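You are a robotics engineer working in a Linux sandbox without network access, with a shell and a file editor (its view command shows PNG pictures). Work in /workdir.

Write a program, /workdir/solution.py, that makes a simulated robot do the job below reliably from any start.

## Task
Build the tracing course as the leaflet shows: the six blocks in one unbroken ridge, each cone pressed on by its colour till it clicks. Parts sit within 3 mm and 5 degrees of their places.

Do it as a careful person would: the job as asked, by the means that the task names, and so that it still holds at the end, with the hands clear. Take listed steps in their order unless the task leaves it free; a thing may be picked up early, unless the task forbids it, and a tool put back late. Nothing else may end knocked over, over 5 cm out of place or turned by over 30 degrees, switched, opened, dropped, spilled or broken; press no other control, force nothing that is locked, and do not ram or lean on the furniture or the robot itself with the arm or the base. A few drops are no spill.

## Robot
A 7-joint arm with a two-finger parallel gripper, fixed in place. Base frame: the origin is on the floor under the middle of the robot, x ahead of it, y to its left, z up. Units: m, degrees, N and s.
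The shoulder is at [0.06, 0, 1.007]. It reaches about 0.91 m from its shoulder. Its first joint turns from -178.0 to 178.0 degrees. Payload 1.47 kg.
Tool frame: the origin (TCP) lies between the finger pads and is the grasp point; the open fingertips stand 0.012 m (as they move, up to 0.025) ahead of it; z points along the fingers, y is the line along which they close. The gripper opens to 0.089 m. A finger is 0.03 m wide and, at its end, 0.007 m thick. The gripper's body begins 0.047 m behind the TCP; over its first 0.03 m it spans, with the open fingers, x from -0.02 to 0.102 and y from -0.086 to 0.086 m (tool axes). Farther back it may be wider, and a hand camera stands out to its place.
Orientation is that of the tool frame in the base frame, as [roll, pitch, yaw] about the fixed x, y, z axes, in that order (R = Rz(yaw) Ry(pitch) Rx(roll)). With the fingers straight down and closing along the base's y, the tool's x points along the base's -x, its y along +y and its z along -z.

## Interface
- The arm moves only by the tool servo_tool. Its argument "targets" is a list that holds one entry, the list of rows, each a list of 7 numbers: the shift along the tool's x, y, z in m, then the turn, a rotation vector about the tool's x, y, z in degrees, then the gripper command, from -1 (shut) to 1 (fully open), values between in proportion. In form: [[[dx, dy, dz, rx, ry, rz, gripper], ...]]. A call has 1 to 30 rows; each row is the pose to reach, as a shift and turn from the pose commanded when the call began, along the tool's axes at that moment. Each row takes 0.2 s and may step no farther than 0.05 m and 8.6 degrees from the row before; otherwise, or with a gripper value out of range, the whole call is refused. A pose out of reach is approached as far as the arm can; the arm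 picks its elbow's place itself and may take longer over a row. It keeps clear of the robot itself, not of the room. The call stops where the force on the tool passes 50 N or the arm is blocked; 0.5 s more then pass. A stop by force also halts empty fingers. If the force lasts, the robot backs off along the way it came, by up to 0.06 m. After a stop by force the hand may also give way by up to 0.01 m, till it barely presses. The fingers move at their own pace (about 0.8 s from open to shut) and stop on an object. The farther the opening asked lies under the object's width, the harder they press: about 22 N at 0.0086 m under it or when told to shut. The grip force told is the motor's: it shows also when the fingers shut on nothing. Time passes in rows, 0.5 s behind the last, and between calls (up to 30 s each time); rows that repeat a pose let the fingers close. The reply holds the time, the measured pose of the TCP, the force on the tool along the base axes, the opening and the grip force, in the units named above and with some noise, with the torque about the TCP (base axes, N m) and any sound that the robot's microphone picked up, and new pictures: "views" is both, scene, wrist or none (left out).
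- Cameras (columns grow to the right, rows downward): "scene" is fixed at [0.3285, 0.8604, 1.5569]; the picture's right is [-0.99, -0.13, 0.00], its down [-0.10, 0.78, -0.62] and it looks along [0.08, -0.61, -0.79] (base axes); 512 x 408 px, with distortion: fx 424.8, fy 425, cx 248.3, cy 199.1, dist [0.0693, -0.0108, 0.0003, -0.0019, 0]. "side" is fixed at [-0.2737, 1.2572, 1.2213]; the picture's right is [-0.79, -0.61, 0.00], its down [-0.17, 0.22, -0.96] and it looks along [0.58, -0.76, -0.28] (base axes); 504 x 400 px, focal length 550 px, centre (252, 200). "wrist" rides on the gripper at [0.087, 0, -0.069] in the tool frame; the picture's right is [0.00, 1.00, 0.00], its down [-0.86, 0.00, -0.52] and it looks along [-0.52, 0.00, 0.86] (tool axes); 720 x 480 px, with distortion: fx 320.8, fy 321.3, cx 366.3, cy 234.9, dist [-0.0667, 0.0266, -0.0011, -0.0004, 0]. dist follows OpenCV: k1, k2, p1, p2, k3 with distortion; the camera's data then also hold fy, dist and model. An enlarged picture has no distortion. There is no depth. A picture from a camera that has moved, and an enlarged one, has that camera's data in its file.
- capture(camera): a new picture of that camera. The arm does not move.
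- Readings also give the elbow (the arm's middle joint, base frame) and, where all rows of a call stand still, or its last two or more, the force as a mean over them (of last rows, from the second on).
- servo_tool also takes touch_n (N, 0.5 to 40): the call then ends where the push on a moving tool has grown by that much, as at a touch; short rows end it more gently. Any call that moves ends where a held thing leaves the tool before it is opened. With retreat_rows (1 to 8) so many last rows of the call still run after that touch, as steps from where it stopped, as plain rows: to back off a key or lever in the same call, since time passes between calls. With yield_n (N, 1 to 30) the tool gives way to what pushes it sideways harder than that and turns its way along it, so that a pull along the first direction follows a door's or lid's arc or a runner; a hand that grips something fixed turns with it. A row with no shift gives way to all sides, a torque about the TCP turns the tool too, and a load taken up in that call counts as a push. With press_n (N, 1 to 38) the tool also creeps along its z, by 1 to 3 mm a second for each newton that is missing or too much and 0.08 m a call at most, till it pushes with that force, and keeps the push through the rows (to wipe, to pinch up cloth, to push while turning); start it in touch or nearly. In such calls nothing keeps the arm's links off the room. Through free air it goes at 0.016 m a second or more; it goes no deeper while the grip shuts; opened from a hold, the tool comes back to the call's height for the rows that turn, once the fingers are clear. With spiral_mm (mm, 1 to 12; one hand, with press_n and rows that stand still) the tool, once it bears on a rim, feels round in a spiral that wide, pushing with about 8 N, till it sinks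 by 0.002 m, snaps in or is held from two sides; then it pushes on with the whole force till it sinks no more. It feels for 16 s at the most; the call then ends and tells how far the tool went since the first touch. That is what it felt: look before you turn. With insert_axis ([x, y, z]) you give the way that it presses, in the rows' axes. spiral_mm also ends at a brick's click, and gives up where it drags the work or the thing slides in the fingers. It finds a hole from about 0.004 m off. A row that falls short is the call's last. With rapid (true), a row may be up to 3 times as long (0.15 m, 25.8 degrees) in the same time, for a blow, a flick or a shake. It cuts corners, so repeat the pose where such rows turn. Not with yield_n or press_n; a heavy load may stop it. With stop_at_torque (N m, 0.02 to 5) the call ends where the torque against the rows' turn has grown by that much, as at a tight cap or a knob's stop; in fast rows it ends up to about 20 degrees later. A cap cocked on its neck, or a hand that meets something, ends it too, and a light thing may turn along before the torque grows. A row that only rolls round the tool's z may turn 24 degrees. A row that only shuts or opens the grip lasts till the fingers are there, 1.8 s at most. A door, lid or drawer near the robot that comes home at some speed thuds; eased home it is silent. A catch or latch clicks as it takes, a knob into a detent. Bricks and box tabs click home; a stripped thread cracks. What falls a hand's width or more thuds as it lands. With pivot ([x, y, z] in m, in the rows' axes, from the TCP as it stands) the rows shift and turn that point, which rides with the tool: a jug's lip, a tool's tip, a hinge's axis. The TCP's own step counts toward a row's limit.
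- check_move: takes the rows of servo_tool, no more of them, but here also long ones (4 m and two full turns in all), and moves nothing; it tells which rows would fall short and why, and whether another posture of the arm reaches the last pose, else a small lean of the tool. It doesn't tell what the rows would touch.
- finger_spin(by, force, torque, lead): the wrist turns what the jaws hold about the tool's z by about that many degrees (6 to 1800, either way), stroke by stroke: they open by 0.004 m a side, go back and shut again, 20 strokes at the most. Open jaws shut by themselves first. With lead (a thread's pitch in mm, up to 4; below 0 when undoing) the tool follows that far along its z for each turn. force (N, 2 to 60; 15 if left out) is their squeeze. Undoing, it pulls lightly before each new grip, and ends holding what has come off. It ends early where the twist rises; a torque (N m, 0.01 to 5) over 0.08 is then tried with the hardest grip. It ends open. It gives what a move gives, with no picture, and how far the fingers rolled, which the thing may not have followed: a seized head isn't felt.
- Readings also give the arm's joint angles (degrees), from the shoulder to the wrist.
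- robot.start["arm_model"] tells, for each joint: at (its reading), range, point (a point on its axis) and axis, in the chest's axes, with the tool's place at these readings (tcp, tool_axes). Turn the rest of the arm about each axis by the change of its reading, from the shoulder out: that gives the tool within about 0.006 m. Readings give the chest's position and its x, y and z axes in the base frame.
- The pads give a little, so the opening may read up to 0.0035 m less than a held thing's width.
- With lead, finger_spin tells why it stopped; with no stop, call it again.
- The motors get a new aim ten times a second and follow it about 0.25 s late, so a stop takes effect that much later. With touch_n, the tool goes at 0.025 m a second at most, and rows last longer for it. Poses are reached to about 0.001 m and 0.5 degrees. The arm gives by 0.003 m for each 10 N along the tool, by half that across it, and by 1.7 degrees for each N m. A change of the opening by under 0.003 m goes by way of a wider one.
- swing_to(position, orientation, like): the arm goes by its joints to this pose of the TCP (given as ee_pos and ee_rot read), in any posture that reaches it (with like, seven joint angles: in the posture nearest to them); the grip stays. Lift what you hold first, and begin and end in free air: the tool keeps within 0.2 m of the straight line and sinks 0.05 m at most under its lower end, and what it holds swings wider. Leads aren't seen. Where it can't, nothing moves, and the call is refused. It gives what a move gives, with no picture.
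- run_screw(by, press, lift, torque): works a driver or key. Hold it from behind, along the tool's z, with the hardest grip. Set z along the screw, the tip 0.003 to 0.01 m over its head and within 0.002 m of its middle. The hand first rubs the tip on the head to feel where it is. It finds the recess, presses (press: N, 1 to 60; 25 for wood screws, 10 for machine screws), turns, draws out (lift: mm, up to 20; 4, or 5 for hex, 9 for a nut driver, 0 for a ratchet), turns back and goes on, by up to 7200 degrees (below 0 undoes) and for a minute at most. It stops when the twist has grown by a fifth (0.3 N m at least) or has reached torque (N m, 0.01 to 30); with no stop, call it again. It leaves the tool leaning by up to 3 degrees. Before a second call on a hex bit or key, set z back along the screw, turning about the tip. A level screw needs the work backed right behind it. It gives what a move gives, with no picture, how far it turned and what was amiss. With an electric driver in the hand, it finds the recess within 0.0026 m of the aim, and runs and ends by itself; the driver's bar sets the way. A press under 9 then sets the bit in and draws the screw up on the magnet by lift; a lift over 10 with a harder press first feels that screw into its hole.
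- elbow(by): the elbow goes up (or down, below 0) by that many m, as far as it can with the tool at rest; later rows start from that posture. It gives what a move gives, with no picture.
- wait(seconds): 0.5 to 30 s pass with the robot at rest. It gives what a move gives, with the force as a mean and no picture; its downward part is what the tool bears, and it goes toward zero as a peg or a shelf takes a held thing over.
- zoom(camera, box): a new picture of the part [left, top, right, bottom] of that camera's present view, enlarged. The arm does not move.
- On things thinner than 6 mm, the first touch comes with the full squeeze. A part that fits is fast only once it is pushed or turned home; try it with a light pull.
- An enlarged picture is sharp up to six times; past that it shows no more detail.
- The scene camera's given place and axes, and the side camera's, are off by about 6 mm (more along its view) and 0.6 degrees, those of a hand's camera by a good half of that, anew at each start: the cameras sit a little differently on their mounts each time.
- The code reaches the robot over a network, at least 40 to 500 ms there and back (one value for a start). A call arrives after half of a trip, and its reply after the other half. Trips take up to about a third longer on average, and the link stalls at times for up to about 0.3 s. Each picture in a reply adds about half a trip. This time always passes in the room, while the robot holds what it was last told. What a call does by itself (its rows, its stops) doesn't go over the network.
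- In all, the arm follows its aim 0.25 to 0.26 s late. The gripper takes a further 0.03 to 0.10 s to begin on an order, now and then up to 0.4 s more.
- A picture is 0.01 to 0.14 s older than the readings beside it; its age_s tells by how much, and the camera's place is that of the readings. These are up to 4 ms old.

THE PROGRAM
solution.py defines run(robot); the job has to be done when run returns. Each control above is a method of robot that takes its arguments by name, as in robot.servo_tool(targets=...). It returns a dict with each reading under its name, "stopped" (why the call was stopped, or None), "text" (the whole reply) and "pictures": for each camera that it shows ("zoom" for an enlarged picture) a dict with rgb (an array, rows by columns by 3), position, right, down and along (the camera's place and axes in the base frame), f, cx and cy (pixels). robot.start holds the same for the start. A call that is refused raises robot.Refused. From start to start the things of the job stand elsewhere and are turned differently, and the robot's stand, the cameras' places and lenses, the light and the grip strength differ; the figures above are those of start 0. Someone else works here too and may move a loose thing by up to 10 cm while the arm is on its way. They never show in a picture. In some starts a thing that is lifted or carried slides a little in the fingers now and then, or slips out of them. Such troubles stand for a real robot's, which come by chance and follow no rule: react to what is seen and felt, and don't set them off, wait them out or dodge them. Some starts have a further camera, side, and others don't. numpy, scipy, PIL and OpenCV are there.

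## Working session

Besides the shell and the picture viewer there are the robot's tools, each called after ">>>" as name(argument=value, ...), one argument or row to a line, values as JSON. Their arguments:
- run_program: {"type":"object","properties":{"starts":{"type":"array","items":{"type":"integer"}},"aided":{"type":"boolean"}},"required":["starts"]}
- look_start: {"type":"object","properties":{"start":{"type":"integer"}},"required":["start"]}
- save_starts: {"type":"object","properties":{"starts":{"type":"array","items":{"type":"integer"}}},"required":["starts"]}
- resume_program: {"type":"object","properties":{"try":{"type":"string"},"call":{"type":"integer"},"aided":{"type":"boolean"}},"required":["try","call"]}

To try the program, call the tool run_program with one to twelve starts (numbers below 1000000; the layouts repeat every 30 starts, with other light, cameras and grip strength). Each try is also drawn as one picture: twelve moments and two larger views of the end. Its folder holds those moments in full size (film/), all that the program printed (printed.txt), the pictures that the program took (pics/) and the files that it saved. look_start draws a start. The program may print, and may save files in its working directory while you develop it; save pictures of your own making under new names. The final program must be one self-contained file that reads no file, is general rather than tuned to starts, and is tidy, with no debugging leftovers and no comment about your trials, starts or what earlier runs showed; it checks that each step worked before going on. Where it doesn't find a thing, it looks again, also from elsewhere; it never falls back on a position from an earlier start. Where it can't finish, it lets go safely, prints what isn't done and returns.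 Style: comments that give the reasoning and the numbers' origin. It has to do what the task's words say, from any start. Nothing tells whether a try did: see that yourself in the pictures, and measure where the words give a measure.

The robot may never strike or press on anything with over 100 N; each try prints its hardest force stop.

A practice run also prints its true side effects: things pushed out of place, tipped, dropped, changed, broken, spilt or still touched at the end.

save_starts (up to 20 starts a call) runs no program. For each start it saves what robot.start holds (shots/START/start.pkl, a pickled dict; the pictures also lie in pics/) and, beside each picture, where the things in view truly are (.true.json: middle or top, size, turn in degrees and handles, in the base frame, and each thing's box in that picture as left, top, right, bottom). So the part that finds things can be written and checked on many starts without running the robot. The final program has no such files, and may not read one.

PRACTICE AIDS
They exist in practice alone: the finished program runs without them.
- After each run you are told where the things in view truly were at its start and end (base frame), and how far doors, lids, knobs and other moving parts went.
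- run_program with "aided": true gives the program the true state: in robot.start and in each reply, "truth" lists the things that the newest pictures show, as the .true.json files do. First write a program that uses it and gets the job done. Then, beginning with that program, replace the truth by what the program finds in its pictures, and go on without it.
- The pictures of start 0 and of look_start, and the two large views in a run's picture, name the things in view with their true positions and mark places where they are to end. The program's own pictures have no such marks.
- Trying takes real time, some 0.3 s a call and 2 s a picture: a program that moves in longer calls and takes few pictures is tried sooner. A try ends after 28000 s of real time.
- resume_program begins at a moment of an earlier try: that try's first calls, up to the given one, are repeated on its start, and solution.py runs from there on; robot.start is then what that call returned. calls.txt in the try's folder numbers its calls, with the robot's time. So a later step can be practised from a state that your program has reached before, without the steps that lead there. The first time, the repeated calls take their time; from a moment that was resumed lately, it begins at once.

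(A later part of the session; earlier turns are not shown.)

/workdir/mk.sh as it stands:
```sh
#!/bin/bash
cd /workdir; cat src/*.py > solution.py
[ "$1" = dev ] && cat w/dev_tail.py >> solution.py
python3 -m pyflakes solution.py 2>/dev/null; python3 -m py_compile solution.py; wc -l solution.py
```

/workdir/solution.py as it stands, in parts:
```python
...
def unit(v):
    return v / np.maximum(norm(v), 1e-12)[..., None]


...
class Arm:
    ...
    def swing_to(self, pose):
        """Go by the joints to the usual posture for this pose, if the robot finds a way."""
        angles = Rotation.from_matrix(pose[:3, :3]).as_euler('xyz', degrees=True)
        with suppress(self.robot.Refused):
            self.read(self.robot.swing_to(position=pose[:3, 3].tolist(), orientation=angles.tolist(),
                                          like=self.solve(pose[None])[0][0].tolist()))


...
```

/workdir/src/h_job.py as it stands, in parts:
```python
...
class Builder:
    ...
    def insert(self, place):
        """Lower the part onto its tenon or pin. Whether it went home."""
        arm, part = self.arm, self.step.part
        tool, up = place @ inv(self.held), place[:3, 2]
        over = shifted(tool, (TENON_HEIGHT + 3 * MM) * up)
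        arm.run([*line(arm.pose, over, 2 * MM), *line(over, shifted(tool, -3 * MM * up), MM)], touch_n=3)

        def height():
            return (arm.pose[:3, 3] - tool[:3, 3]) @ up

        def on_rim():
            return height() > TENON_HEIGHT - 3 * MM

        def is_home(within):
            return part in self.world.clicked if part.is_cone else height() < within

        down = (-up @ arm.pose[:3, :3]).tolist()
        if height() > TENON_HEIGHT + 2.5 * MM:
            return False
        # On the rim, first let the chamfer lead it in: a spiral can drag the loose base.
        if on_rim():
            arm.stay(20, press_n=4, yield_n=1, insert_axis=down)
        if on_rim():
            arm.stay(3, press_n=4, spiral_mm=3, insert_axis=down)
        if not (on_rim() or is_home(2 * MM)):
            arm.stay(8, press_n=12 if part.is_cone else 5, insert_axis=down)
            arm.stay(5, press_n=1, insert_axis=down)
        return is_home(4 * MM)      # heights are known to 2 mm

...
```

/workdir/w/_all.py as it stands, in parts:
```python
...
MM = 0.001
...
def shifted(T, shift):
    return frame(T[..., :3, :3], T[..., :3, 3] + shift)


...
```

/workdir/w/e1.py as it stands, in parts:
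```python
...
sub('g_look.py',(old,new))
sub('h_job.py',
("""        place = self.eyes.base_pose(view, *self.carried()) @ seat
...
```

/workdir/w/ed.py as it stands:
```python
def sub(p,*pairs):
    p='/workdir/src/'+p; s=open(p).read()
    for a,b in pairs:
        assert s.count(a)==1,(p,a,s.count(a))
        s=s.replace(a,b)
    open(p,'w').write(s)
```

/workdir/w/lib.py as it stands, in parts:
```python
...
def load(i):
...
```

```bash
cd /workdir && cat src/e_plan.py
```

```text
# ---------------------------------------------------------------- room for the hand

OPENING = 10 * MM       # the fingers open this much wider than the part
TRAVEL = 100 * MM       # height over the bench for crossing it: the built peak stands 82 mm
OVER_ALL = 290 * MM     # and for passing over the leaflet, 265 mm tall
TIGHT, NEAR, EASY, WIDE, CARRY = 2, 4, 6, 14, 'carry'       # margins, mm
NO_LOAD = np.zeros((0, 3))          # a load is the corners of a held part in the tool frame


class Terrain:
    """The height of everything on the bench in 1 mm cells, widened by each margin.

    What is over it is free, and stays free on any way straight up.
    """
    HALF, UNIT = 1000, 0.1 * MM

    def __init__(self, things, bench, shoulder):
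        self.ground = bench
        heights = np.zeros((2 * self.HALF,) * 2, np.int16)
        for shape, pose in things:
            for corners, planes in zip(shape.pieces, shape.planes):
                cells = self.cells(apply(pose, corners))
                (i0, j0), (i1, j1) = cells.min(0), cells.max(0) + 1
                normals = planes[:, :3] @ pose[:3, :3].T + 1e-7 * Z
                xy = (grid(range(i0, i1), range(j0, j1)) - self.HALF) * MM - pose[:2, 3]
                z = pose[2, 3] - (xy @ normals[:, :2].T + planes[:, 3]) / normals[:, 2]
                top, bottom = z[:, normals[:, 2] > 0].min(1), z[:, normals[:, 2] < 0].max(1)
                top = np.where(top >= bottom, top - bench, 0).reshape(i1 - i0, j1 - j0)
                heights[i0:i1, j0:j1] = np.maximum(heights[i0:i1, j0:j1], np.rint(top / self.UNIT))
        # The robot's own column, 75 mm in radius.
        cv2.circle(heights, self.cells(shoulder)[::-1].tolist(), 75, (shoulder[2] - bench) / self.UNIT, -1)
        self.maps = {m: cv2.dilate(heights, cv2.getStructuringElement(cv2.MORPH_ELLIPSE, (2 * m + 1,) * 2))
                     for m in (TIGHT, NEAR, EASY, WIDE)}
        # A carried part can slide 35 mm out of the pads and still be held: under it,
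        # all that stands higher than the board counts up to 15 mm taller.
        board, extra = round(BOARD_THICK / self.UNIT), round(15 * MM / self.UNIT)
        self.maps[CARRY] = self.maps[WIDE] + np.clip(self.maps[WIDE] - board, 0, extra)

    def cells(self, points):
        return np.clip(np.rint(points[..., :2] / MM).astype(int) + self.HALF, 0, 2 * self.HALF - 1)

    def room(self, points, margin):
        """How high the lowest of the points (..., n, 3) is over the widened heights."""
        cells = self.cells(points)
        heights = self.maps[margin][cells[..., 0], cells[..., 1]] * self.UNIT
        return (points[..., 2] - heights).min(-1) - self.ground


class Level:
    """Stands in for the terrain where a part would lie on open ground."""

    @staticmethod
    def room(points, margin):
        return points[..., 2].min(-1)


def box_net(boxes, pitch, edges_only):
    """Points on the boxes' faces, or on their edges alone."""
    nets = []
    for low, high in boxes:
        net = grid(*[np.linspace(a, b, int(np.ceil((b - a) / pitch)) + 1) for a, b in zip(low, high)])
        nets.append(net[np.sum((net == low) | (net == high), 1) > edges_only])
    return np.concatenate(nets)


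@lru_cache
def hand_points(width, fine):
    """Points on the fingers and on the rest of the hand, from open to shut on this width."""
    boxes = hand_boxes(width, width + OPENING)
    if fine:
        return box_net(boxes[:FINGER_BOXES], 3.5 * MM, False), box_net(boxes[FINGER_BOXES:], 9 * MM, False)
    return box_net(boxes[:2], 15 * MM, True), box_corners(boxes[2:]).reshape(-1, 3)


def hand_cost(terrain, tools, width, fine):
    """0 for tool poses with ample room, more for tight ones, inf where the hand would touch."""
    fingers, body = (apply(tools, points) for points in hand_points(width, fine))
    fits = (terrain.room(fingers, TIGHT) > 2.5 * MM) & (terrain.room(body, EASY) > 6 * MM)
    cost = (np.clip(1 - terrain.room(fingers, NEAR) / (6 * MM), 0, 1)
            + np.clip(1 - terrain.room(body, WIDE) / (15 * MM), 0, 1))
    return np.where(fits, cost, np.inf)


def arm_clear(arm, terrain, joints):
    """Whether the wrist and forearm, as balls 65 mm in radius, keep off the terrain."""
    points, _, tool = arm.chain(joints)
    middles = [tool[:, :3, 3] - back * tool[:, :3, 2] for back in (0.21, 0.25)]
    middles += [points[:, 5] + share * (points[:, 3] - points[:, 5]) for share in (0, 0.15, 0.3)]
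    ball = 65 * MM * unit(grid([-1, 0, 1], [-1, 0, 1], [-1, 0]))
    return terrain.room((np.stack(middles, 1)[:, :, None] + ball).reshape(len(joints), -1, 3), WIDE) > 0


def lack(tools, floor, load, terrain):
    """How much higher hand and load must be to clear the floor, and any terrain by 20 mm."""
    points = apply(tools, np.concatenate([*hand_points(BLOCK_LENGTH, True), load]))
    under = floor - points[..., 2].min(-1)
    return np.maximum(under, 20 * MM - terrain.room(points, CARRY)) if terrain else under


def way_up(tool):
    """Up in the plane of the pads, so that a leaning part stays between them; 1 in z."""
    closing = tool[:3, 1]
    up = Z - closing * np.clip(closing[2], -0.5, 0.5)
    return up / up[2]


def raised(tool, floor, load=NO_LOAD, terrain=None):
    """The tool pose moved up till it lacks no height."""
    for _ in range(2):
        tool = shifted(tool, way_up(tool) * max(0, lack(tool, floor, load, terrain)))
    return tool


def crossing(arm, terrain, goal, floor, load, straight):
    """The way to the goal as evenly turning joints would take it, lifted over all things.

    If straight, the load keeps to a line as seen from above, and so stays over the bench.
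    """
    target = arm.solve(goal[None])[0][0]
    poses = arm.chain(np.linspace(arm.joints, target, int(abs(target - arm.joints).max()) + 3))[2]
    poses[0], poses[-1] = arm.pose, goal
    if straight:
        middles = apply(poses, load)[..., :2].mean(1)
        poses[:, :2, 3] += np.linspace(middles[0], middles[-1], len(poses)) - middles
    rise = lack(poses, floor, load, terrain).clip(-np.inf if len(load) else 0)
    rise[[0, -1]] = 0
    # Climb at 45 degrees, to be up 15 mm ahead of need: rows cut corners. A turn
    # counts by the fingers' own way, 30 mm from their middle.
    steps = departure(poses[1:], poses[:-1])
    gone = np.cumsum([0, *(norm(steps[:, :2]) + 30 * MM * norm(steps[:, 3:]))])
    heights = (poses[:, 2, 3] + rise - (abs(gone - gone[:, None]) - 15 * MM).clip(0)).max(1)
    if not len(load):
        heights = poses[:, 2, 3] + ndimage.maximum_filter1d(rise, 5)
    poses[1:-1, 2, 3] = heights[1:-1]
    path, shift = [arm.pose], ROW_SHIFT / 2 if len(load) else ROW_SHIFT
    for pose, after in zip(poses[1:], [*poses[2:], None]):      # keep as few as rows can span
        if after is None or len(line(path[-1], after, shift)) > 1:
            path += list(line(path[-1], pose, shift))
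    return np.array(path[1:])


def travel(arm, world, goal, load=NO_LOAD):
    """Bring the hand to over the goal, in a posture that can go down to it.

    A load goes no higher than the things under it need: a part that falls far can
    bounce off the bench. So the posture is put in order while the hand is empty.
    """
    is_empty = not len(load)
    terrain, floor = world.terrain(), world.floor() if is_empty else world.bench
    start, hover = (raised(tool, floor, load, None if is_empty else terrain) for tool in (arm.pose, goal))
    descent = line(hover, goal, 20 * MM)

    def try_way(end, then=(), twist=np.inf, straight=False):
        way = crossing(arm, terrain, end, floor, load, straight)
        postures = arm.follow([*way, *then], arm.joints)
        if (postures is None or abs(postures[len(way) - 1, 2]) > twist
                or not arm_clear(arm, terrain, postures).all() or not arm.can_follow([*way, *then])):
            return False
        arm.run(way)
        if is_empty:
            arm.lift_elbow()
        return abs(arm.joints[2]) < twist

    # The way round leads by an upright pose 0.47 m out: there the upper arm stands
    # upright too, and the hand is well short of the leaflet.
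    out = unit((goal[:3, 3] - arm.shoulder) * [1, 1, 0])
    home = frame(np.c_[out, np.cross(out, Z), -Z], [*(arm.shoulder + 0.47 * out)[:2], world.bench])
    arm.rise(start)
    if is_empty:
        arm.lift_elbow()
        # With its third joint past 90 degrees, the upper arm is on the way to turning over.
        if try_way(hover, descent, twist=85):
            return
        home = shifted(home, 0.4 * Z)       # a swing untwists the arm, but may sink by 50 mm
        if not try_way(home):
            arm.rise(raised(arm.pose, world.bench + OVER_ALL + 50 * MM))
        arm.lift_elbow()
        arm.swing_to(home)
    elif try_way(hover, descent, straight=True) or try_way(hover, descent):
        return
    else:
        try_way(raised(home, floor, load, terrain))
    if not try_way(hover, descent):
        arm.failures.append(goal)
        raise Trouble('the arm finds no way there')


# ---------------------------------------------------------------- choosing grasps

REGRASP = 2.5           # the cost of setting a part down and taking it anew


class Grasps:
    """All ways to hold a part: the tool's pose in its frame, the width, and a cost."""

    def __init__(self, part, with_pinches):
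        poses, widths, costs = [], [], []
        holds = part.holds + part.pinches * with_pinches
        for hold, side, tilt in itertools.product(holds, (1, -1), range(0, 360, 10)):
            if part.is_cone and side < 0 and not hold.axis[2]:      # its spins cover that
                continue
            z = rot(tilt * hold.axis) @ (X if hold.axis[2] else -Z)
            R = np.c_[np.cross(side * hold.axis, z), side * hold.axis, z]
            x, y, depth = (hold.cells @ R).T
            # The middle of the pads' ends, across and along the fingers. The part
            # stays 6 mm short of the palm.
            tip = finger_tip(hold.width)
            deepest = min((part.corners @ z).min() + tip + 41 * MM, depth.max() + 14 * MM)
            ends = grid((x.min() + x.max()) / 2 + np.arange(-18, 19, 2) * MM, y[:1],
                        np.arange(depth.min() + 5 * MM, deepest, 2 * MM))
            under = ((abs(x - ends[:, :1]) < PAD_WIDTH / 2 - MM) & (depth < ends[:, 2:] - MM)
                     & (depth > ends[:, 2:] - PAD_LENGTH))
            count = under.sum(1)
            middle = under @ hold.cells / np.maximum(count, 1)[:, None]
            lopsided = norm(middle - part.centre) + abs(middle @ R[:, 0] - ends[:, 0])
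            cost = (hold.cost + 2 * np.maximum(0, 1 - count / hold.ample)
                    + 0.5 * (1 - count / len(hold.cells)) + lopsided / (30 * MM))
            good = count >= hold.least
            poses.append(frame(R, (ends[good] - Z * tip) @ R.T))
            widths.append(np.full(good.sum(), hold.width))
            costs.append(cost[good])
        self.poses, self.widths, self.costs = map(np.concatenate, (poses, widths, costs))


class Station:
    """A place for a part, and what it costs to hold it there, by spin and grasp.

    The costs begin as cheap lower bounds; check() makes some of them exact. With no
    arm, reach is not asked for.
    """

    def __init__(self, part, grasps, pose, terrain, arm=None, floor=0.0, is_seat=False):
        self.grasps, self.terrain, self.arm = grasps, terrain, arm
        self.lift = Z * (floor - apply(pose, part.corners)[:, 2].min())
        self.poses = pose @ (part.spins if arm else part.spins[:1])
        along = np.einsum('kab,nb->kna', self.poses[:, :3, :3], grasps.poses[:, :3, 2])
        tilt = angle(along, -Z)
        self.cost = np.where(tilt < 72, (tilt / (25 if is_seat else 50)) ** 2, np.inf)
        self.checked = np.full(len(grasps.costs), arm is None)
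        if arm:
            wrist = apply(self.poses, grasps.poses[:, :3, 3]) - arm.wrist_back * along
            self.cost[norm(wrist - arm.shoulder) > arm.wrist_reach] = np.inf
        if is_seat:
            # Best with the fingers closing across the row and the camera over its free end.
            axes = np.einsum('kb,nbc->knc', part.spins[:, 0, :3], grasps.poses[:, :3, :2])
            free_end = -1 if part.colour == 'green' else 1
            self.cost += 0.6 * abs(axes[..., 1]) + 0.2 * (1 - free_end * axes[..., 0]) + 0.3 * (tilt > 8)
        self.base_cost = self.cost.copy()
        self.rate(np.arange(len(grasps.costs)), False)

    def rate(self, indices, fine):
        for width in np.unique(self.grasps.widths[indices]):
            some = indices[self.grasps.widths[indices] == width]
            pairs = np.argwhere(np.isfinite(self.cost[:, some]))
            for batch in np.array_split(pairs, len(pairs) // (40 if fine else 1000) + 1):   # to spare memory
                spin, at = batch[:, 0], some[batch[:, 1]]
                tools = self.poses[spin] @ self.grasps.poses[at]
                cost = self.base_cost[spin, at] + hand_cost(self.terrain, tools, width, fine)
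                self.cost[spin, at] = np.maximum(self.cost[spin, at], cost)

    def check(self, indices):
        indices = indices[~self.checked[indices]]
        self.checked[indices] = True
        self.rate(indices, True)
        spin, at = np.nonzero(np.isfinite(self.cost[:, indices]))
        if len(at):
            tools = self.poses[spin] @ self.grasps.poses[indices[at]]
            # With 8 mm of reach to spare, for what a closer look will correct.
            farther = shifted(tools, 8 * MM * unit(tools[:, :3, 3] - self.arm.shoulder))
            joints, low = self.arm.solve(farther)
            lifted, high = self.arm.solve(shifted(farther, self.lift), joints, steps=8)
            good = (low & high & arm_clear(self.arm, self.terrain, joints)
                    & arm_clear(self.arm, self.terrain, lifted) & ~self.arm.failed_at(tools))
            good &= self.arm.strain(lifted) < 1
            self.cost[spin, indices[at]] += np.where(good, self.arm.strain(joints), np.inf)

    def pose_for(self, grasp):
        """The part's pose here, spun as suits that grasp best."""
        return self.poses[self.cost[:, grasp].argmin()]


def best_grasp(stations, extra=0.0, slack=0.25):
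    """The grasp that suits all the stations best, to within slack, and its cost."""
    while True:
        total = stations[0].grasps.costs + extra + sum(s.cost.min(0) for s in stations)
        exact = np.all([s.checked for s in stations], 0)
        best = np.where(exact, total, np.inf).argmin()
        cost = total[best] if exact[best] else np.inf
        hopeful = np.flatnonzero(~exact & (total < cost - slack))
        if not len(hopeful):
            return best, cost
        hopeful = hopeful[np.argsort(total[hopeful])]
        # The most hopeful, and a spread of the rest: near-equal grasps fail alike.
        batch = np.unique(np.r_[hopeful[:24], hopeful[::len(hopeful) // 24 + 1]])
        for station in stations:
            station.check(batch)
            batch = batch[np.isfinite(station.cost[:, batch].min(0))]


@dataclass
class Step:
    """Take a part from one pose to another with one grasp."""
    part: Part
    start: np.ndarray
    end: np.ndarray
    grasp: np.ndarray
    width: float
    is_seat: bool


class Planner:
    """Finds the next move of a part: to its seat, or to a spot where it lies better."""

    def __init__(self, world, arm, part, without=(), daring=False):
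        self.world, self.arm, self.part = world, arm, part
        self.grasps = grasps_of(part, daring)
        self.terrain = world.terrain([part, *without])
        if daring:                  # the last resort: pinches, and 2 mm less clearance
            self.terrain.ground -= 2 * MM
        self.here = self.station(world.poses[part])

    def station(self, pose, is_seat=False):
        return Station(self.part, self.grasps, pose, self.terrain, self.arm, self.world.floor(), is_seat)

    def step(self, there, grasp, is_seat=False):
        return Step(self.part, self.here.pose_for(grasp), there.pose_for(grasp),
                    self.grasps.poses[grasp], self.grasps.widths[grasp], is_seat)

    def parks(self, rest):
        for spot in self.world.free_spots(self.part):
            yield [self.station(flat(*spot, yaw) @ rest) for yaw in
                   ([0] if self.part.is_cone and rest[2, 2] > 0.9 else range(0, 360, 45))]

    def toward_seat(self):
        """The first step of the cheapest way to the seat, or None."""
        seat = self.station(self.world.seat_of(self.part), True)
        grasp, best = best_grasp([self.here, seat])
        step = self.step(seat, grasp, True) if best < np.inf else None
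        if best < REGRASP + 1:
            return step
        # On open ground, what remains to do from each way to lie, and with each grasp.
        ideals = [Station(self.part, self.grasps, rest, Level) for rest in self.part.rests]
        costs = np.array([ideal.cost[0] for ideal in ideals])
        to_go = np.array([best_grasp([seat, ideal])[1] for ideal in ideals])
        for _ in range(3):
            onward = (costs + to_go[:, None]).min(0) + REGRASP
            to_go = np.minimum(to_go, (costs + self.grasps.costs + onward).min(1))
        bounds = REGRASP + to_go + [best_grasp([self.here, ideal])[1] for ideal in ideals]
        for i in np.argsort(bounds):
            for parks in self.parks(self.part.rests[i]) if bounds[i] < best - 1.5 else ():
                for park in parks:
                    grasp, cost = best_grasp([self.here, park])
                    if cost + REGRASP + to_go[i] < best:
                        cost += REGRASP + min(best_grasp([park, seat])[1], best_grasp([park], onward)[1])
                        if cost < best:
                            best, step = cost, self.step(park, grasp)
                if best < bounds[i] + 1.5:
                    break
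        return step

    def aside(self):
        """A step that sets the part down on a free spot the way it lies, or None."""
        rests = self.part.rests
        for parks in self.parks(rests[np.argmax(rests[:, 2, :3] @ self.here.poses[0, 2, :3])]):
            for park in parks:
                grasp, cost = best_grasp([self.here, park])
                if cost < np.inf:
                    return self.step(park, grasp)
        return None


grasps_of = lru_cache(2)(Grasps)


def next_step(world, arm, part):
    """The next move for this part, or for a loose one that is in its way."""
    step = Planner(world, arm, part).toward_seat()
    places = np.array([world.poses[part], world.seat_of(part)])[:, :3, 3]
    distance = {other: norm(places - world.poses[other][:3, 3]).min()
                for other in world.loose() if other is not part and other in world.poses}
    near = sorted((other for other in distance if distance[other] < 0.12), key=distance.get)
    for movers in [[other] for other in near] + [near]:
        if not step and movers and Planner(world, arm, part, movers).toward_seat():
            step = Planner(world, arm, movers[0]).aside()
    step = step or Planner(world, arm, part, daring=True).aside()
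    if not step:
        raise Trouble(f'no way found to take the {part.name} to its place')
    return step
```

```bash
cd /workdir && for f in runs/02[0-2]_*/log.txt runs/031_*/log.txt; do grep -B1 " swing " $f | grep -o "#[0-9]* [a-z]*\|q \[[^]]*\]" | paste -sd' ' | sed "s|^|$(basename $(dirname $f)) |" ; done | grep swing | cut -c1-400; echo; for f in runs/022_*/log.txt runs/031_*/log.txt; do echo -n "$(basename $(dirname $f)): "; grep -o "q \[[^]]*\]" $f | tr -d '[]q' | awk '{a=$3<0?-$3:$3; if(a>m)m=a; if(a>90)n++} END{print m, n+0, NR}'; done; grep -n "TENON_HEIGHT =\|BOARD_THICK\b.*=" src/b_shapes.py
```

```text
021_start46 #35 elbow q [13  0 30 88  0 92  0] #36 swing q [13  0 30 88  0 92  0] #68 servo q [23  0 21 89  0 91  0] #69 swing q [23  0 21 88  0 91  0]
022_start76 #32 servo q [21  0 22 88  0 92  0] #33 swing q [21  0 22 88  0 92  0]
022_start81 #89 servo q [44  0  7 88  0 92  0] #90 swing q [43  0  7 88  0 92  0] #109 elbow q [-40  30  98  94 174 -56 -38] #110 swing q [11  0 40 88  0 92  0]
031_start91 #104 elbow q [-82  -2 123  87   1  92  -1] #105 swing q [-82   0 123  88   0  92   0] #131 elbow q [-99   0 126  88   0  92   0] #132 swing q [-99   0 126  88   0  92   0] #158 elbow q [-79  -1 137  88   1  92   0] #159 swing q [-79   0 137  88   0  91   0] #185 elbow q [-105    0  135   88    0   92    0] #186 swing q [-104    0  135   88    0   92    0] #213 elbow q [-91   0 135  88 

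022_start60: 45 0 171
022_start72: 50 0 179
022_start75: 35 0 154
022_start76: 44 0 203
022_start77: 39 0 183
022_start81: 109 2 168
022_start84: 61 0 170
022_start85: 30 0 187
022_start86: 42 0 199
022_start87: 47 0 151
031_start70: 51 0 171
031_start91: 169 111 223
031_start92: 32 0 157
031_start93: 65 0 159
031_start94: 43 0 171
031_start95: 60 0 172
031_start96: 54 0 185
031_start97: 37 0 142
031_start98: 53 0 164
031_start99: 64 0 143
85:TENON_HEIGHT = 9 * MM           # the pins' too
87:BOARD_LENGTH, BOARD_WIDTH, BOARD_THICK = 330 * MM, 310 * MM, 12 * MM
```

```bash
cd /workdir && grep "STEP\|elbow\|swing\|servo [12][0-9] \|servo 30 " runs/031_start91/log.txt | grep -v touch_n | grep -v press_n | sed -e 's/F \[[^]]*\]//' -e 's/miss.*//' -e 's/  */ /g' | awk '$1<400' | cut -c1-150
```

```text
 9.2 #5 servo 23 [ 349. 398.6 1059.9] gap 0.0 q [63 4 -9 97 -1 80 44] L 276 170 
 12.8 #6 servo 15 [ 493.9 291.7 1059.2] gap 0.0 q [ 59 11 -27 89 2 82 124] L 182 102 
 13.8 #7 elbow 0 {'by': 0.3} [ 493.9 291.7 1059.3] gap 0.0 q [ 59 11 -27 89 2 82 124] 
 15.0 #9 elbow 0 {'by': 0.3} [ 493.9 291.7 1059.2] gap 0.0 q [ 59 11 -27 89 2 82 124] 
 18.5 #11 servo 13 [ 567.6 407. 1055. ] gap 0.0 q [ 49 31 -12 63 -1 79 41] L 136 90 
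 27.7 #20 servo 13 [ 380.8 415. 1056.8] gap 0.0 q [ 43 11 9 89 1 82 -126] L 136 90 
 27.7 STEP ramp block seat 0 0 22
 51.8 #24 servo 23 [367.8 336.7 924.8] gap 0.0318 q [ 44 1 3 123 0 57 34] L 154 164 
 55.0 #25 servo 13 [342.4 283.6 865.8] gap 0.0318 q [ 40 -5 5 140 0 44 111] L 83 80 
 69.2 #33 servo 18 [504.4 486.8 843.3] gap 0.0222 q [ 50 45 -3 73 3 62 140] L 262 28 
 83.7 STEP arch block seat 0 0 22
 115.8 STEP step block park 10 10 34
 123.7 #65 servo 18 [382.4 613.7 867. ] gap 0.044 q [ 54 45 15 71 -20 58 49] L 199 120 
 139.6 #73 servo 26 [384.7 280. 807.9] gap 0.0343 q [ -8 18 47 129 -9 47 -135] L 331 155 
 148.0 STEP step block park -40 50 34
 151.8 #80 elbow 0 {'by': 0.3} [386.2 280.8 868.1] gap 0.0438 q [ -12 10 51 125 0 57 -141] 
 154.7 #82 servo 10 [365.2 281.2 869. ] gap 0.0438 q [ -7 -18 57 154 -57 18 -75] L 20 51 
 155.7 #83 elbow 0 {'by': 0.3} [365.7 281.1 869.3] gap 0.0438 q [ -1 -16 51 154 -63 21 -71] 
 169.4 #91 servo 15 [383.3 262.6 821.5] gap 0.0344 q [-51 33 75 140 7 36 -90] L 29 103 
 179.8 STEP step block seat 0 0 22
 183.8 #100 elbow 0 {'by': 0.3} [378.1 257.8 868.9] gap 0.0321 q [-102 10 124 151 73 40 -131] 
 187.6 #102 servo 14 [ 413. 312.7 1141. ] gap 0.0321 q [-82 -2 123 87 1 92 -1] L 279 69 
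 188.5 #103 elbow 0 {'by': 0.3} [ 412.9 312.9 1140.8] gap 0.0321 q [-82 -2 123 87 1 92 -1] 
 189.5 #104 elbow 0 {'by': 0.3} [ 412.9 312.9 1140.8] gap 0.0321 q [-82 -2 123 87 1 92 -1] 
 192.8 #105 swing 0 [ 412.4 310.8 1141.2] gap 0.0321 q [-82 0 123 88 0 92 0] 
 196.4 #108 elbow 0 {'by': 0.3} [380.5 282. 863.9] gap 0.0321 q [-73 -1 115 135 2 45 40] 
 209.5 #116 servo 16 [498.8 417.5 883.2] gap 0.0222 q [-95 -46 121 86 41 71 114] L 191 94 
 227.5 STEP hollow block seat 0 0 22
 229.8 #127 elbow 0 {'by': 0.3} [498.5 416.7 864. ] gap 0.0324 q [-113 -35 151 90 19 60 126] 
 234.5 #129 servo 19 [ 475.1 217.3 1140.3] gap 0.0324 q [-99 0 126 88 0 92 0] L 341 122 
 235.4 #130 elbow 0 {'by': 0.3} [ 475. 217.5 1140.4] gap 0.0324 q [-99 0 126 88 0 92 0] 
 236.4 #131 elbow 0 {'by': 0.3} [ 475. 217.5 1140.4] gap 0.0324 q [-99 0 126 88 0 92 0] 
 239.8 #132 swing 0 [ 476. 218.3 1140.5] gap 0.0324 q [-99 0 126 88 0 92 0] 
 244.0 #134 servo 16 [642.7 309. 866.5] gap 0.0324 q [-120 -59 120 68 49 78 63] L 335 85 
 245.4 #135 elbow 0 {'by': 0.3} [642.8 308.8 866.2] gap 0.0324 q [-134 -47 150 70 23 69 74] 
 260.8 #143 servo 22 [496.3 375.3 888. ] gap 0.022 q [-108 -29 143 97 20 60 122] L 173 37 
 279.1 STEP peak block seat 0 0 22
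 281.6 #154 elbow 0 {'by': 0.3} [495.3 377.3 865.9] gap 0.0315 q [-117 -28 154 99 15 56 125] 
 287.1 #156 servo 22 [ 310.2 398. 1140.4] gap 0.0315 q [-79 -1 137 88 1 92 0] L 332 152 
 288.1 #157 elbow 0 {'by': 0.3} [ 310.6 397.8 1140.6] gap 0.0315 q [-79 -1 137 88 1 92 0] 
 289.0 #158 elbow 0 {'by': 0.3} [ 310.6 397.8 1140.6] gap 0.0315 q [-79 -1 137 88 1 92 0] 
 292.5 #159 swing 0 [ 310.6 396.8 1141.5] gap 0.0315 q [-79 0 137 88 0 91 0] 
 295.6 #161 servo 11 [360.1 480.6 864.4] gap 0.0315 q [-86 -32 137 101 25 58 -50] L 293 34 
 296.6 #162 elbow 0 {'by': 0.3} [360.3 480.6 864.6] gap 0.0315 q [-95 -28 148 101 18 56 -45] 
 311.4 #170 servo 23 [479.2 360.5 885.5] gap 0.0218 q [-87 -30 119 111 41 54 85] L 182 166 
 326.3 STEP wave block seat 10 10 22
 328.9 #181 elbow 0 {'by': 0.3} [492.7 350. 864.6] gap 0.032 q [-113 -26 148 104 17 54 122] 
 333.7 #183 servo 19 [ 464.7 239.7 1142. ] gap 0.032 q [-105 0 135 88 0 92 0] L 299 125 
 334.6 #184 elbow 0 {'by': 0.3} [ 464.7 239.8 1142.1] gap 0.032 q [-105 0 135 88 0 92 0] 
 335.6 #185 elbow 0 {'by': 0.3} [ 464.7 239.8 1142.1] gap 0.032 q [-105 0 135 88 0 92 0] 
 339.1 #186 swing 0 [ 464. 239.2 1140.6] gap 0.032 q [-104 0 135 88 0 92 0] 
 343.7 #188 servo 18 [674.4 362.4 867.9] gap 0.032 q [-132 -63 131 50 53 79 -82] L 366 62 
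 345.0 #189 elbow 0 {'by': 0.3} [674.3 362.5 868.1] gap 0.032 q [-140 -57 153 52 34 73 -76] 
 361.8 #197 servo 29 [528.4 321.8 900.7] gap 0.022 q [-86 -43 105 105 50 63 78] L 167 166 
 378.1 STEP green cone seat 0 0 19
 382.1 #209 elbow 0 {'by': 0.3} [490.5 317.6 868.6] gap 0.0285 q [-131 -23 169 103 -3 61 134] 
 387.0 #211 servo 20 [ 396.5 327.7 1140.1] gap 0.0285 q [-91 0 135 88 0 92 0] L 288 138 
 387.9 #212 elbow 0 {'by': 0.3} [ 396.5 327.7 1140.2] gap 0.0285 q [-91 0 135 88 0 92 0] 
 388.9 #213 elbow 0 {'by': 0.3} [ 396.5 327.7 1140.1] gap 0.0285 q [-91 0 135 88 0 92 0] 
 392.4 #214 swing 0 [ 396.3 327.6 1140.9] gap 0.0285 q [-90 0 134 88 0 92 0] 
 397.6 #216 servo 21 [578.8 467.9 891.7] gap 0.0285 q [-120 -66 121 44 58 90 108] L 339 128 
```

```bash
cd /workdir && sed -n 100,108p runs/031_start91/calls.txt | cut -c1-260; cat src/*.py > solution.py; cat >> solution.py <<'E'

import pickle
def run(robot):
    class R: pass
    r = R(); r.start = pickle.load(open('/workdir/shots/1/start.pkl', 'rb')) if False else None
    def show(tag, rep): print(tag, np.round(rep['ee_pos'], 3), np.round(rep['joint angles']), rep['time_s'], rep['stopped'], rep['text'][:200].replace('\n', ' | '))
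    rep = robot.start; show('start', rep)
    p = np.array(rep['ee_pos']); rotv = rep['ee_rot']
    out = unit((p - [0.06, 0, 0]) * [1, 1, 0]); th = np.degrees(np.arctan2(out[1], out[0]))
    def sw(tag, pos, like):
        try:
            rep = robot.swing_to(position=list(map(float, pos)), orientation=rotv, **({'like': list(map(float, like))} if like is not None else {})); show(tag, rep)
        except robot.Refused as e: print(tag, 'refused', e)
    sw('same', p, [th, 0, 0, 88, 0, 92, 0])
    sw('in 0.10', p - 0.10 * out, [th, -18, 0, 108, 0, 90, 0])
    sw('back', p, [th, 0, 0, 88, 0, 92, 0])
    sw('out 0.10', p + 0.10 * out, [th, 18, 0, 66, 0, 96, 0])
    sw('flip same', p + 0.10 * out, [th - 180, -18, 170, 66, 0, 96, 0])
    sw('unflip same', p + 0.10 * out, [th, 18, 0, 66, 0, 96, 0])
E
```

```text
100 183.8 s elbow
101 184.1 s check_move
102 187.6 s servo_tool
103 188.5 s elbow
104 189.5 s elbow
105 192.8 s swing_to
106 193.0 s check_move
107 195.5 s servo_tool
108 196.4 s elbow
```

>>> resume_program(
  try="031_start91",
  call=105,
)

```text
start 91: the program ran to its end; ended at 209 s after 6 calls; force stops 0; side effects: none; picture: runs/032_start91/film.png
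truly, at the start (base frame, m): course base middle [0.497, 0.405, 0.763], turned -94.0 degrees; ramp block middle [0.34, 0.289, 0.769], turned -67.0 degrees; arch block middle [0.605, 0.439, 0.775], turned -86.0 degrees; step block middle [0.394, 0.619, 0.751], turned -65.0 degrees; hollow block middle [0.639, 0.317, 0.777], turned -57.0 degrees; peak block middle [0.364, 0.478, 0.781], turned 91.0 degrees; wave block middle [0.674, 0.362, 0.757], turned 91.0 degrees; start cone middle [0.564, 0.504, 0.774], turned 158.0 degrees; finish cone middle [0.346, 0.357, 0.774], turned 85.0 degrees
truly, at the end (base frame, m): course base middle [0.497, 0.405, 0.763], turned -94.0 degrees; ramp block middle [0.504, 0.493, 0.781], turned -94.0 degrees; arch block middle [0.501, 0.458, 0.787], turned -95.0 degrees; step block middle [0.376, 0.279, 0.777], turned 0.0 degrees; hollow block middle [0.639, 0.317, 0.777], turned -57.0 degrees; peak block middle [0.364, 0.478, 0.781], turned 91.0 degrees; wave block middle [0.674, 0.362, 0.757], turned 91.0 degrees; start cone middle [0.564, 0.504, 0.774], turned 158.0 degrees; finish cone middle [0.346, 0.357, 0.774], turned 85.0 degrees; course kit board middle [0.497, 0.405, 0.746], turned -94.0 degrees
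start [0.412 0.31  1.141] [-74.   0. 116.  88.  -0.  91.   0.] 191.6 None time_s: 191.6 | ee_pos: [0.4121, 0.3105, 1.1408] | ee_rot: [179.9, -0.2, 41.2] | contact_force: [0.5, -1.3, 0.3] | torque: [-0.03, 0.02, 0.01] | finger_gap: 0.0324 | grasp_force: 0.0 | joint angles: [-74.3, 0.1, 11
same [0.412 0.31  1.141] [-74.   0. 116.  88.  -0.  91.   0.] 194.7 None time_s: 194.7 | ee_pos: [0.4121, 0.3104, 1.141] | ee_rot: [179.9, -0.2, 41.2] | contact_force: [0.0, 0.6, -0.2] | torque: [-0.01, 0.0, 0.0] | finger_gap: 0.0324 | grasp_force: 0.0 | joint angles: [-74.1, 0.1, 115.7
in 0.10 [0.337 0.244 1.141] [ 43. -20.  -1. 108.  -0.  91.   0.] 197.8 None time_s: 197.8 | ee_pos: [0.3371, 0.2444, 1.1408] | ee_rot: [179.9, -0.3, 41.3] | contact_force: [-0.1, -0.4, -0.1] | torque: [0.04, 0.01, 0.01] | finger_gap: 0.0324 | grasp_force: 0.0 | joint angles: [42.7, -19.5, 
back [0.413 0.311 1.14 ] [42.  0. -1. 88. -0. 91.  0.] 199.0 None time_s: 199.0 | ee_pos: [0.4127, 0.3108, 1.1404] | ee_rot: [179.9, -0.2, 41.3] | contact_force: [-0.4, -0.1, -0.8] | torque: [-0.04, 0.0, -0.03] | finger_gap: 0.0324 | grasp_force: 0.1 | joint angles: [42.1, 0.1, -
out 0.10 [0.487 0.377 1.142] [ 42.  24.  -0.  56.   0. 100.   0.] 200.7 None time_s: 200.7 | ee_pos: [0.4873, 0.3767, 1.1415] | ee_rot: [179.9, -0.3, 41.3] | contact_force: [-0.1, -0.6, -0.5] | torque: [0.01, 0.01, 0.0] | finger_gap: 0.0324 | grasp_force: 0.0 | joint angles: [41.6, 24.2, -0
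flip same [0.487 0.376 1.141] [-129.  -25.  164.   56.    6.  100.   -3.] 204.8 None time_s: 204.8 | ee_pos: [0.4872, 0.3764, 1.1407] | ee_rot: [179.8, -0.1, 41.0] | contact_force: [0.7, 0.2, 0.5] | torque: [0.0, 0.0, 0.03] | finger_gap: 0.0324 | grasp_force: 0.0 | joint angles: [-128.8, -24.9, 164
unflip same [0.487 0.376 1.141] [ 41.  24.   1.  56.  -0. 100.   0.] 209.1 None time_s: 209.1 | ee_pos: [0.487, 0.3762, 1.1406] | ee_rot: [-179.9, -0.1, 41.1] | contact_force: [0.3, 0.4, 0.6] | torque: [0.02, -0.01, 0.03] | finger_gap: 0.0324 | grasp_force: 0.0 | joint angles: [40.7, 24.3, 1.0
```

```bash
cd /workdir/w && export OMP_NUM_THREADS=1 OPENBLAS_NUM_THREADS=1 && python3 - <<'E'
from ed import sub
sub('e_plan.py',("""    # The way round leads by an upright pose 0.47 m out: there the upper arm stands
    # upright too, and the hand is well short of the leaflet.
""","""    # The way round leads by an upright pose 0.47 m out: there the hand can turn any
    # way, and is well short of the leaflet.
"""),("""        home = shifted(home, 0.4 * Z)       # a swing untwists the arm, but may sink by 50 mm
""","""        # A swing untwists it, but only where it leans, so farther out; and it may sink 50 mm.
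        home = shifted(home, 0.1 * out + 0.4 * Z)
"""))
sub('h_job.py',("""        # On the rim, first let the chamfer lead it in: a spiral can drag the loose base.
        if on_rim():
""","""        # First let the chamfer lead it in: a spiral can drag the loose base. A base that
        # lies aslant rocks under the touch, so a part on the rim may seem nearly home.
        if not is_home(MM):
"""))
E
cd .. && ./mk.sh dev && sed -n 1,200p w/mock.py | head -80
```

```text
2054 solution.py
from lib import *
import lib
R=pickle.load(open('parts.pkl','rb')); F=pickle.load(open('fine.pkl','rb'))
class Mock:
    class Refused(Exception): pass
    def __init__(s,i):
        s.start=pickle.load(open(f'/workdir/shots/{i}/start.pkl','rb')); s.k=Arm(s,lambda x:0); s.q=s.k.joints.copy(); s.T=s.k.pose.copy(); s.gap=.089; s.swings=0; s.rows=0; s.calls=0; s.low=1
        s.k.low=s.k.low-3; s.k.high=s.k.high+3; s.width=0
    def rep(s,stop=None,heard=''):
        return dict(ee_pos=s.T[:3,3].copy(),ee_rot=Rotation.from_matrix(s.T[:3,:3]).as_euler('xyz',degrees=True),finger_gap=s.gap,contact_force=[0,0,0],stopped=stop,heard=heard,**{'joint angles':s.q})
    def servo_tool(s,targets,**o):
        r=np.array(targets[0]); assert len(r)<=30; s.rows+=len(r); s.calls+=1
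        P=s.T@frame(rot(r[:,3:6]),r[:,:3]); prev=np.vstack([np.zeros(7),r[:-1]])
        assert norm(r[:,:3]-prev[:,:3]).max()<=.05, 'shift'
        st=norm(rotvec(rot(r[:,3:6])@np.swapaxes(rot(prev[:,3:6]),1,2))).max(); assert st<=8.6,st
        s.vec=max(getattr(s,'vec',0),norm(r[:,3:6]-prev[:,3:6]).max())
        g=(r[-1,6]+1)/2*.089; s.gap=g if g>0 else (s.b.step.width if s.b.step and s.T[2,3]<.86 or s.b.held is not None else 0)
        if o.get('touch_n')==2: P=P[:5]
        for T in P:
            q=s.k.follow([T],s.q)
            if q is None: return s.rep('fell short')
            s.q=q[0]; s.T=T
        if o.get('touch_n')==2: return s.rep('touch')
        return s.rep(None,"snap" if o.get("press_n") else "")
    def check_move(s,targets): return {}
    def elbow(s,by):
        q,ok=s.k.solve(s.T[None]); s.lifts=getattr(s,'lifts',0)+1
        if ok[0] and abs(s.q[2])<90 and abs(q[0,1])>4 and abs(q[0,6]-s.q[6])<120: s.q=q[0]
        return s.rep()
    def swing_to(s,position,orientation,like):
        s.swings+=1; s.ls=getattr(s,'ls',0)+(s.b.held is not None); s.T=frame(Rotation.from_euler('xyz',orientation,degrees=True).as_matrix(),position); s.q=np.array(like); return s.rep()
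    def capture(s,camera): return {'pictures':{camera:s.start['pictures'][camera]}}
def trial(i,poses=None,fix=None):
    m=Mock(i); b=Builder(m); m.b=b; w=b.world; e=b.eyes; log=[]
    P=fix or F[i][1]; truth=poses or {p.name:R[i][p.name][0] for p in w.parts}
    e.find_kit=lambda: P[0][:3,3]
    def lf(views,mid): w.board_pose,w.base_pose,w.leaflet_pose=P; w.bench=P[0][2,3]-BOARD_THICK; log.append(f'[{len(views)}]')
    def lp(views):
        for p in w.parts:
            if p not in w.poses: w.note(p,truth[p.name])
    e.locate_fixtures=lf; e.locate_parts=lp; e.view=lambda p: None
    e.confirm=lambda part,pose,view: pose; e.check_clear=lambda *a: None; e.held_pose=lambda p,g,v: g; e.base_pose=lambda v,h,p,g: w.base_pose
    def ns(world,arm,part):
        s=NS(world,arm,part); tl=lambda T: int(round(angle(T[:3,2],-Z)*(1 if T[2,0]>0 else -1))); a,c=tl(s.start@s.grasp),tl(s.end@s.grasp)
        if not s.is_seat or abs(a)>12 or abs(c)>12: log.append(f"{s.part.name.split()[0]}{'' if s.is_seat else '~'}({a},{c}{',X' if s.width>.03 else ''})")
        return s
    lib.next_step=ns; import functools
    t=time.time(); ok=False
    for _ in range(6):
        try:
            if b.build(): ok=True; break
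        except Trouble as tr:
            log.append(f'<<{tr}>>')
            with suppress(Trouble): b.recover()
    print(i,'OK' if ok else 'FAIL',' '.join(log),'swings',m.swings,'loaded',getattr(m,'ls',0),'lifts',getattr(m,'lifts',0),'rows',m.rows,'calls',m.calls,'vec %.1f'%m.vec,'t %.0f'%(time.time()-t),flush=True)
NS=next_step
if __name__=='__main__':
    for i in list(map(int,sys.argv[1:])) or range(30): trial(i)
```

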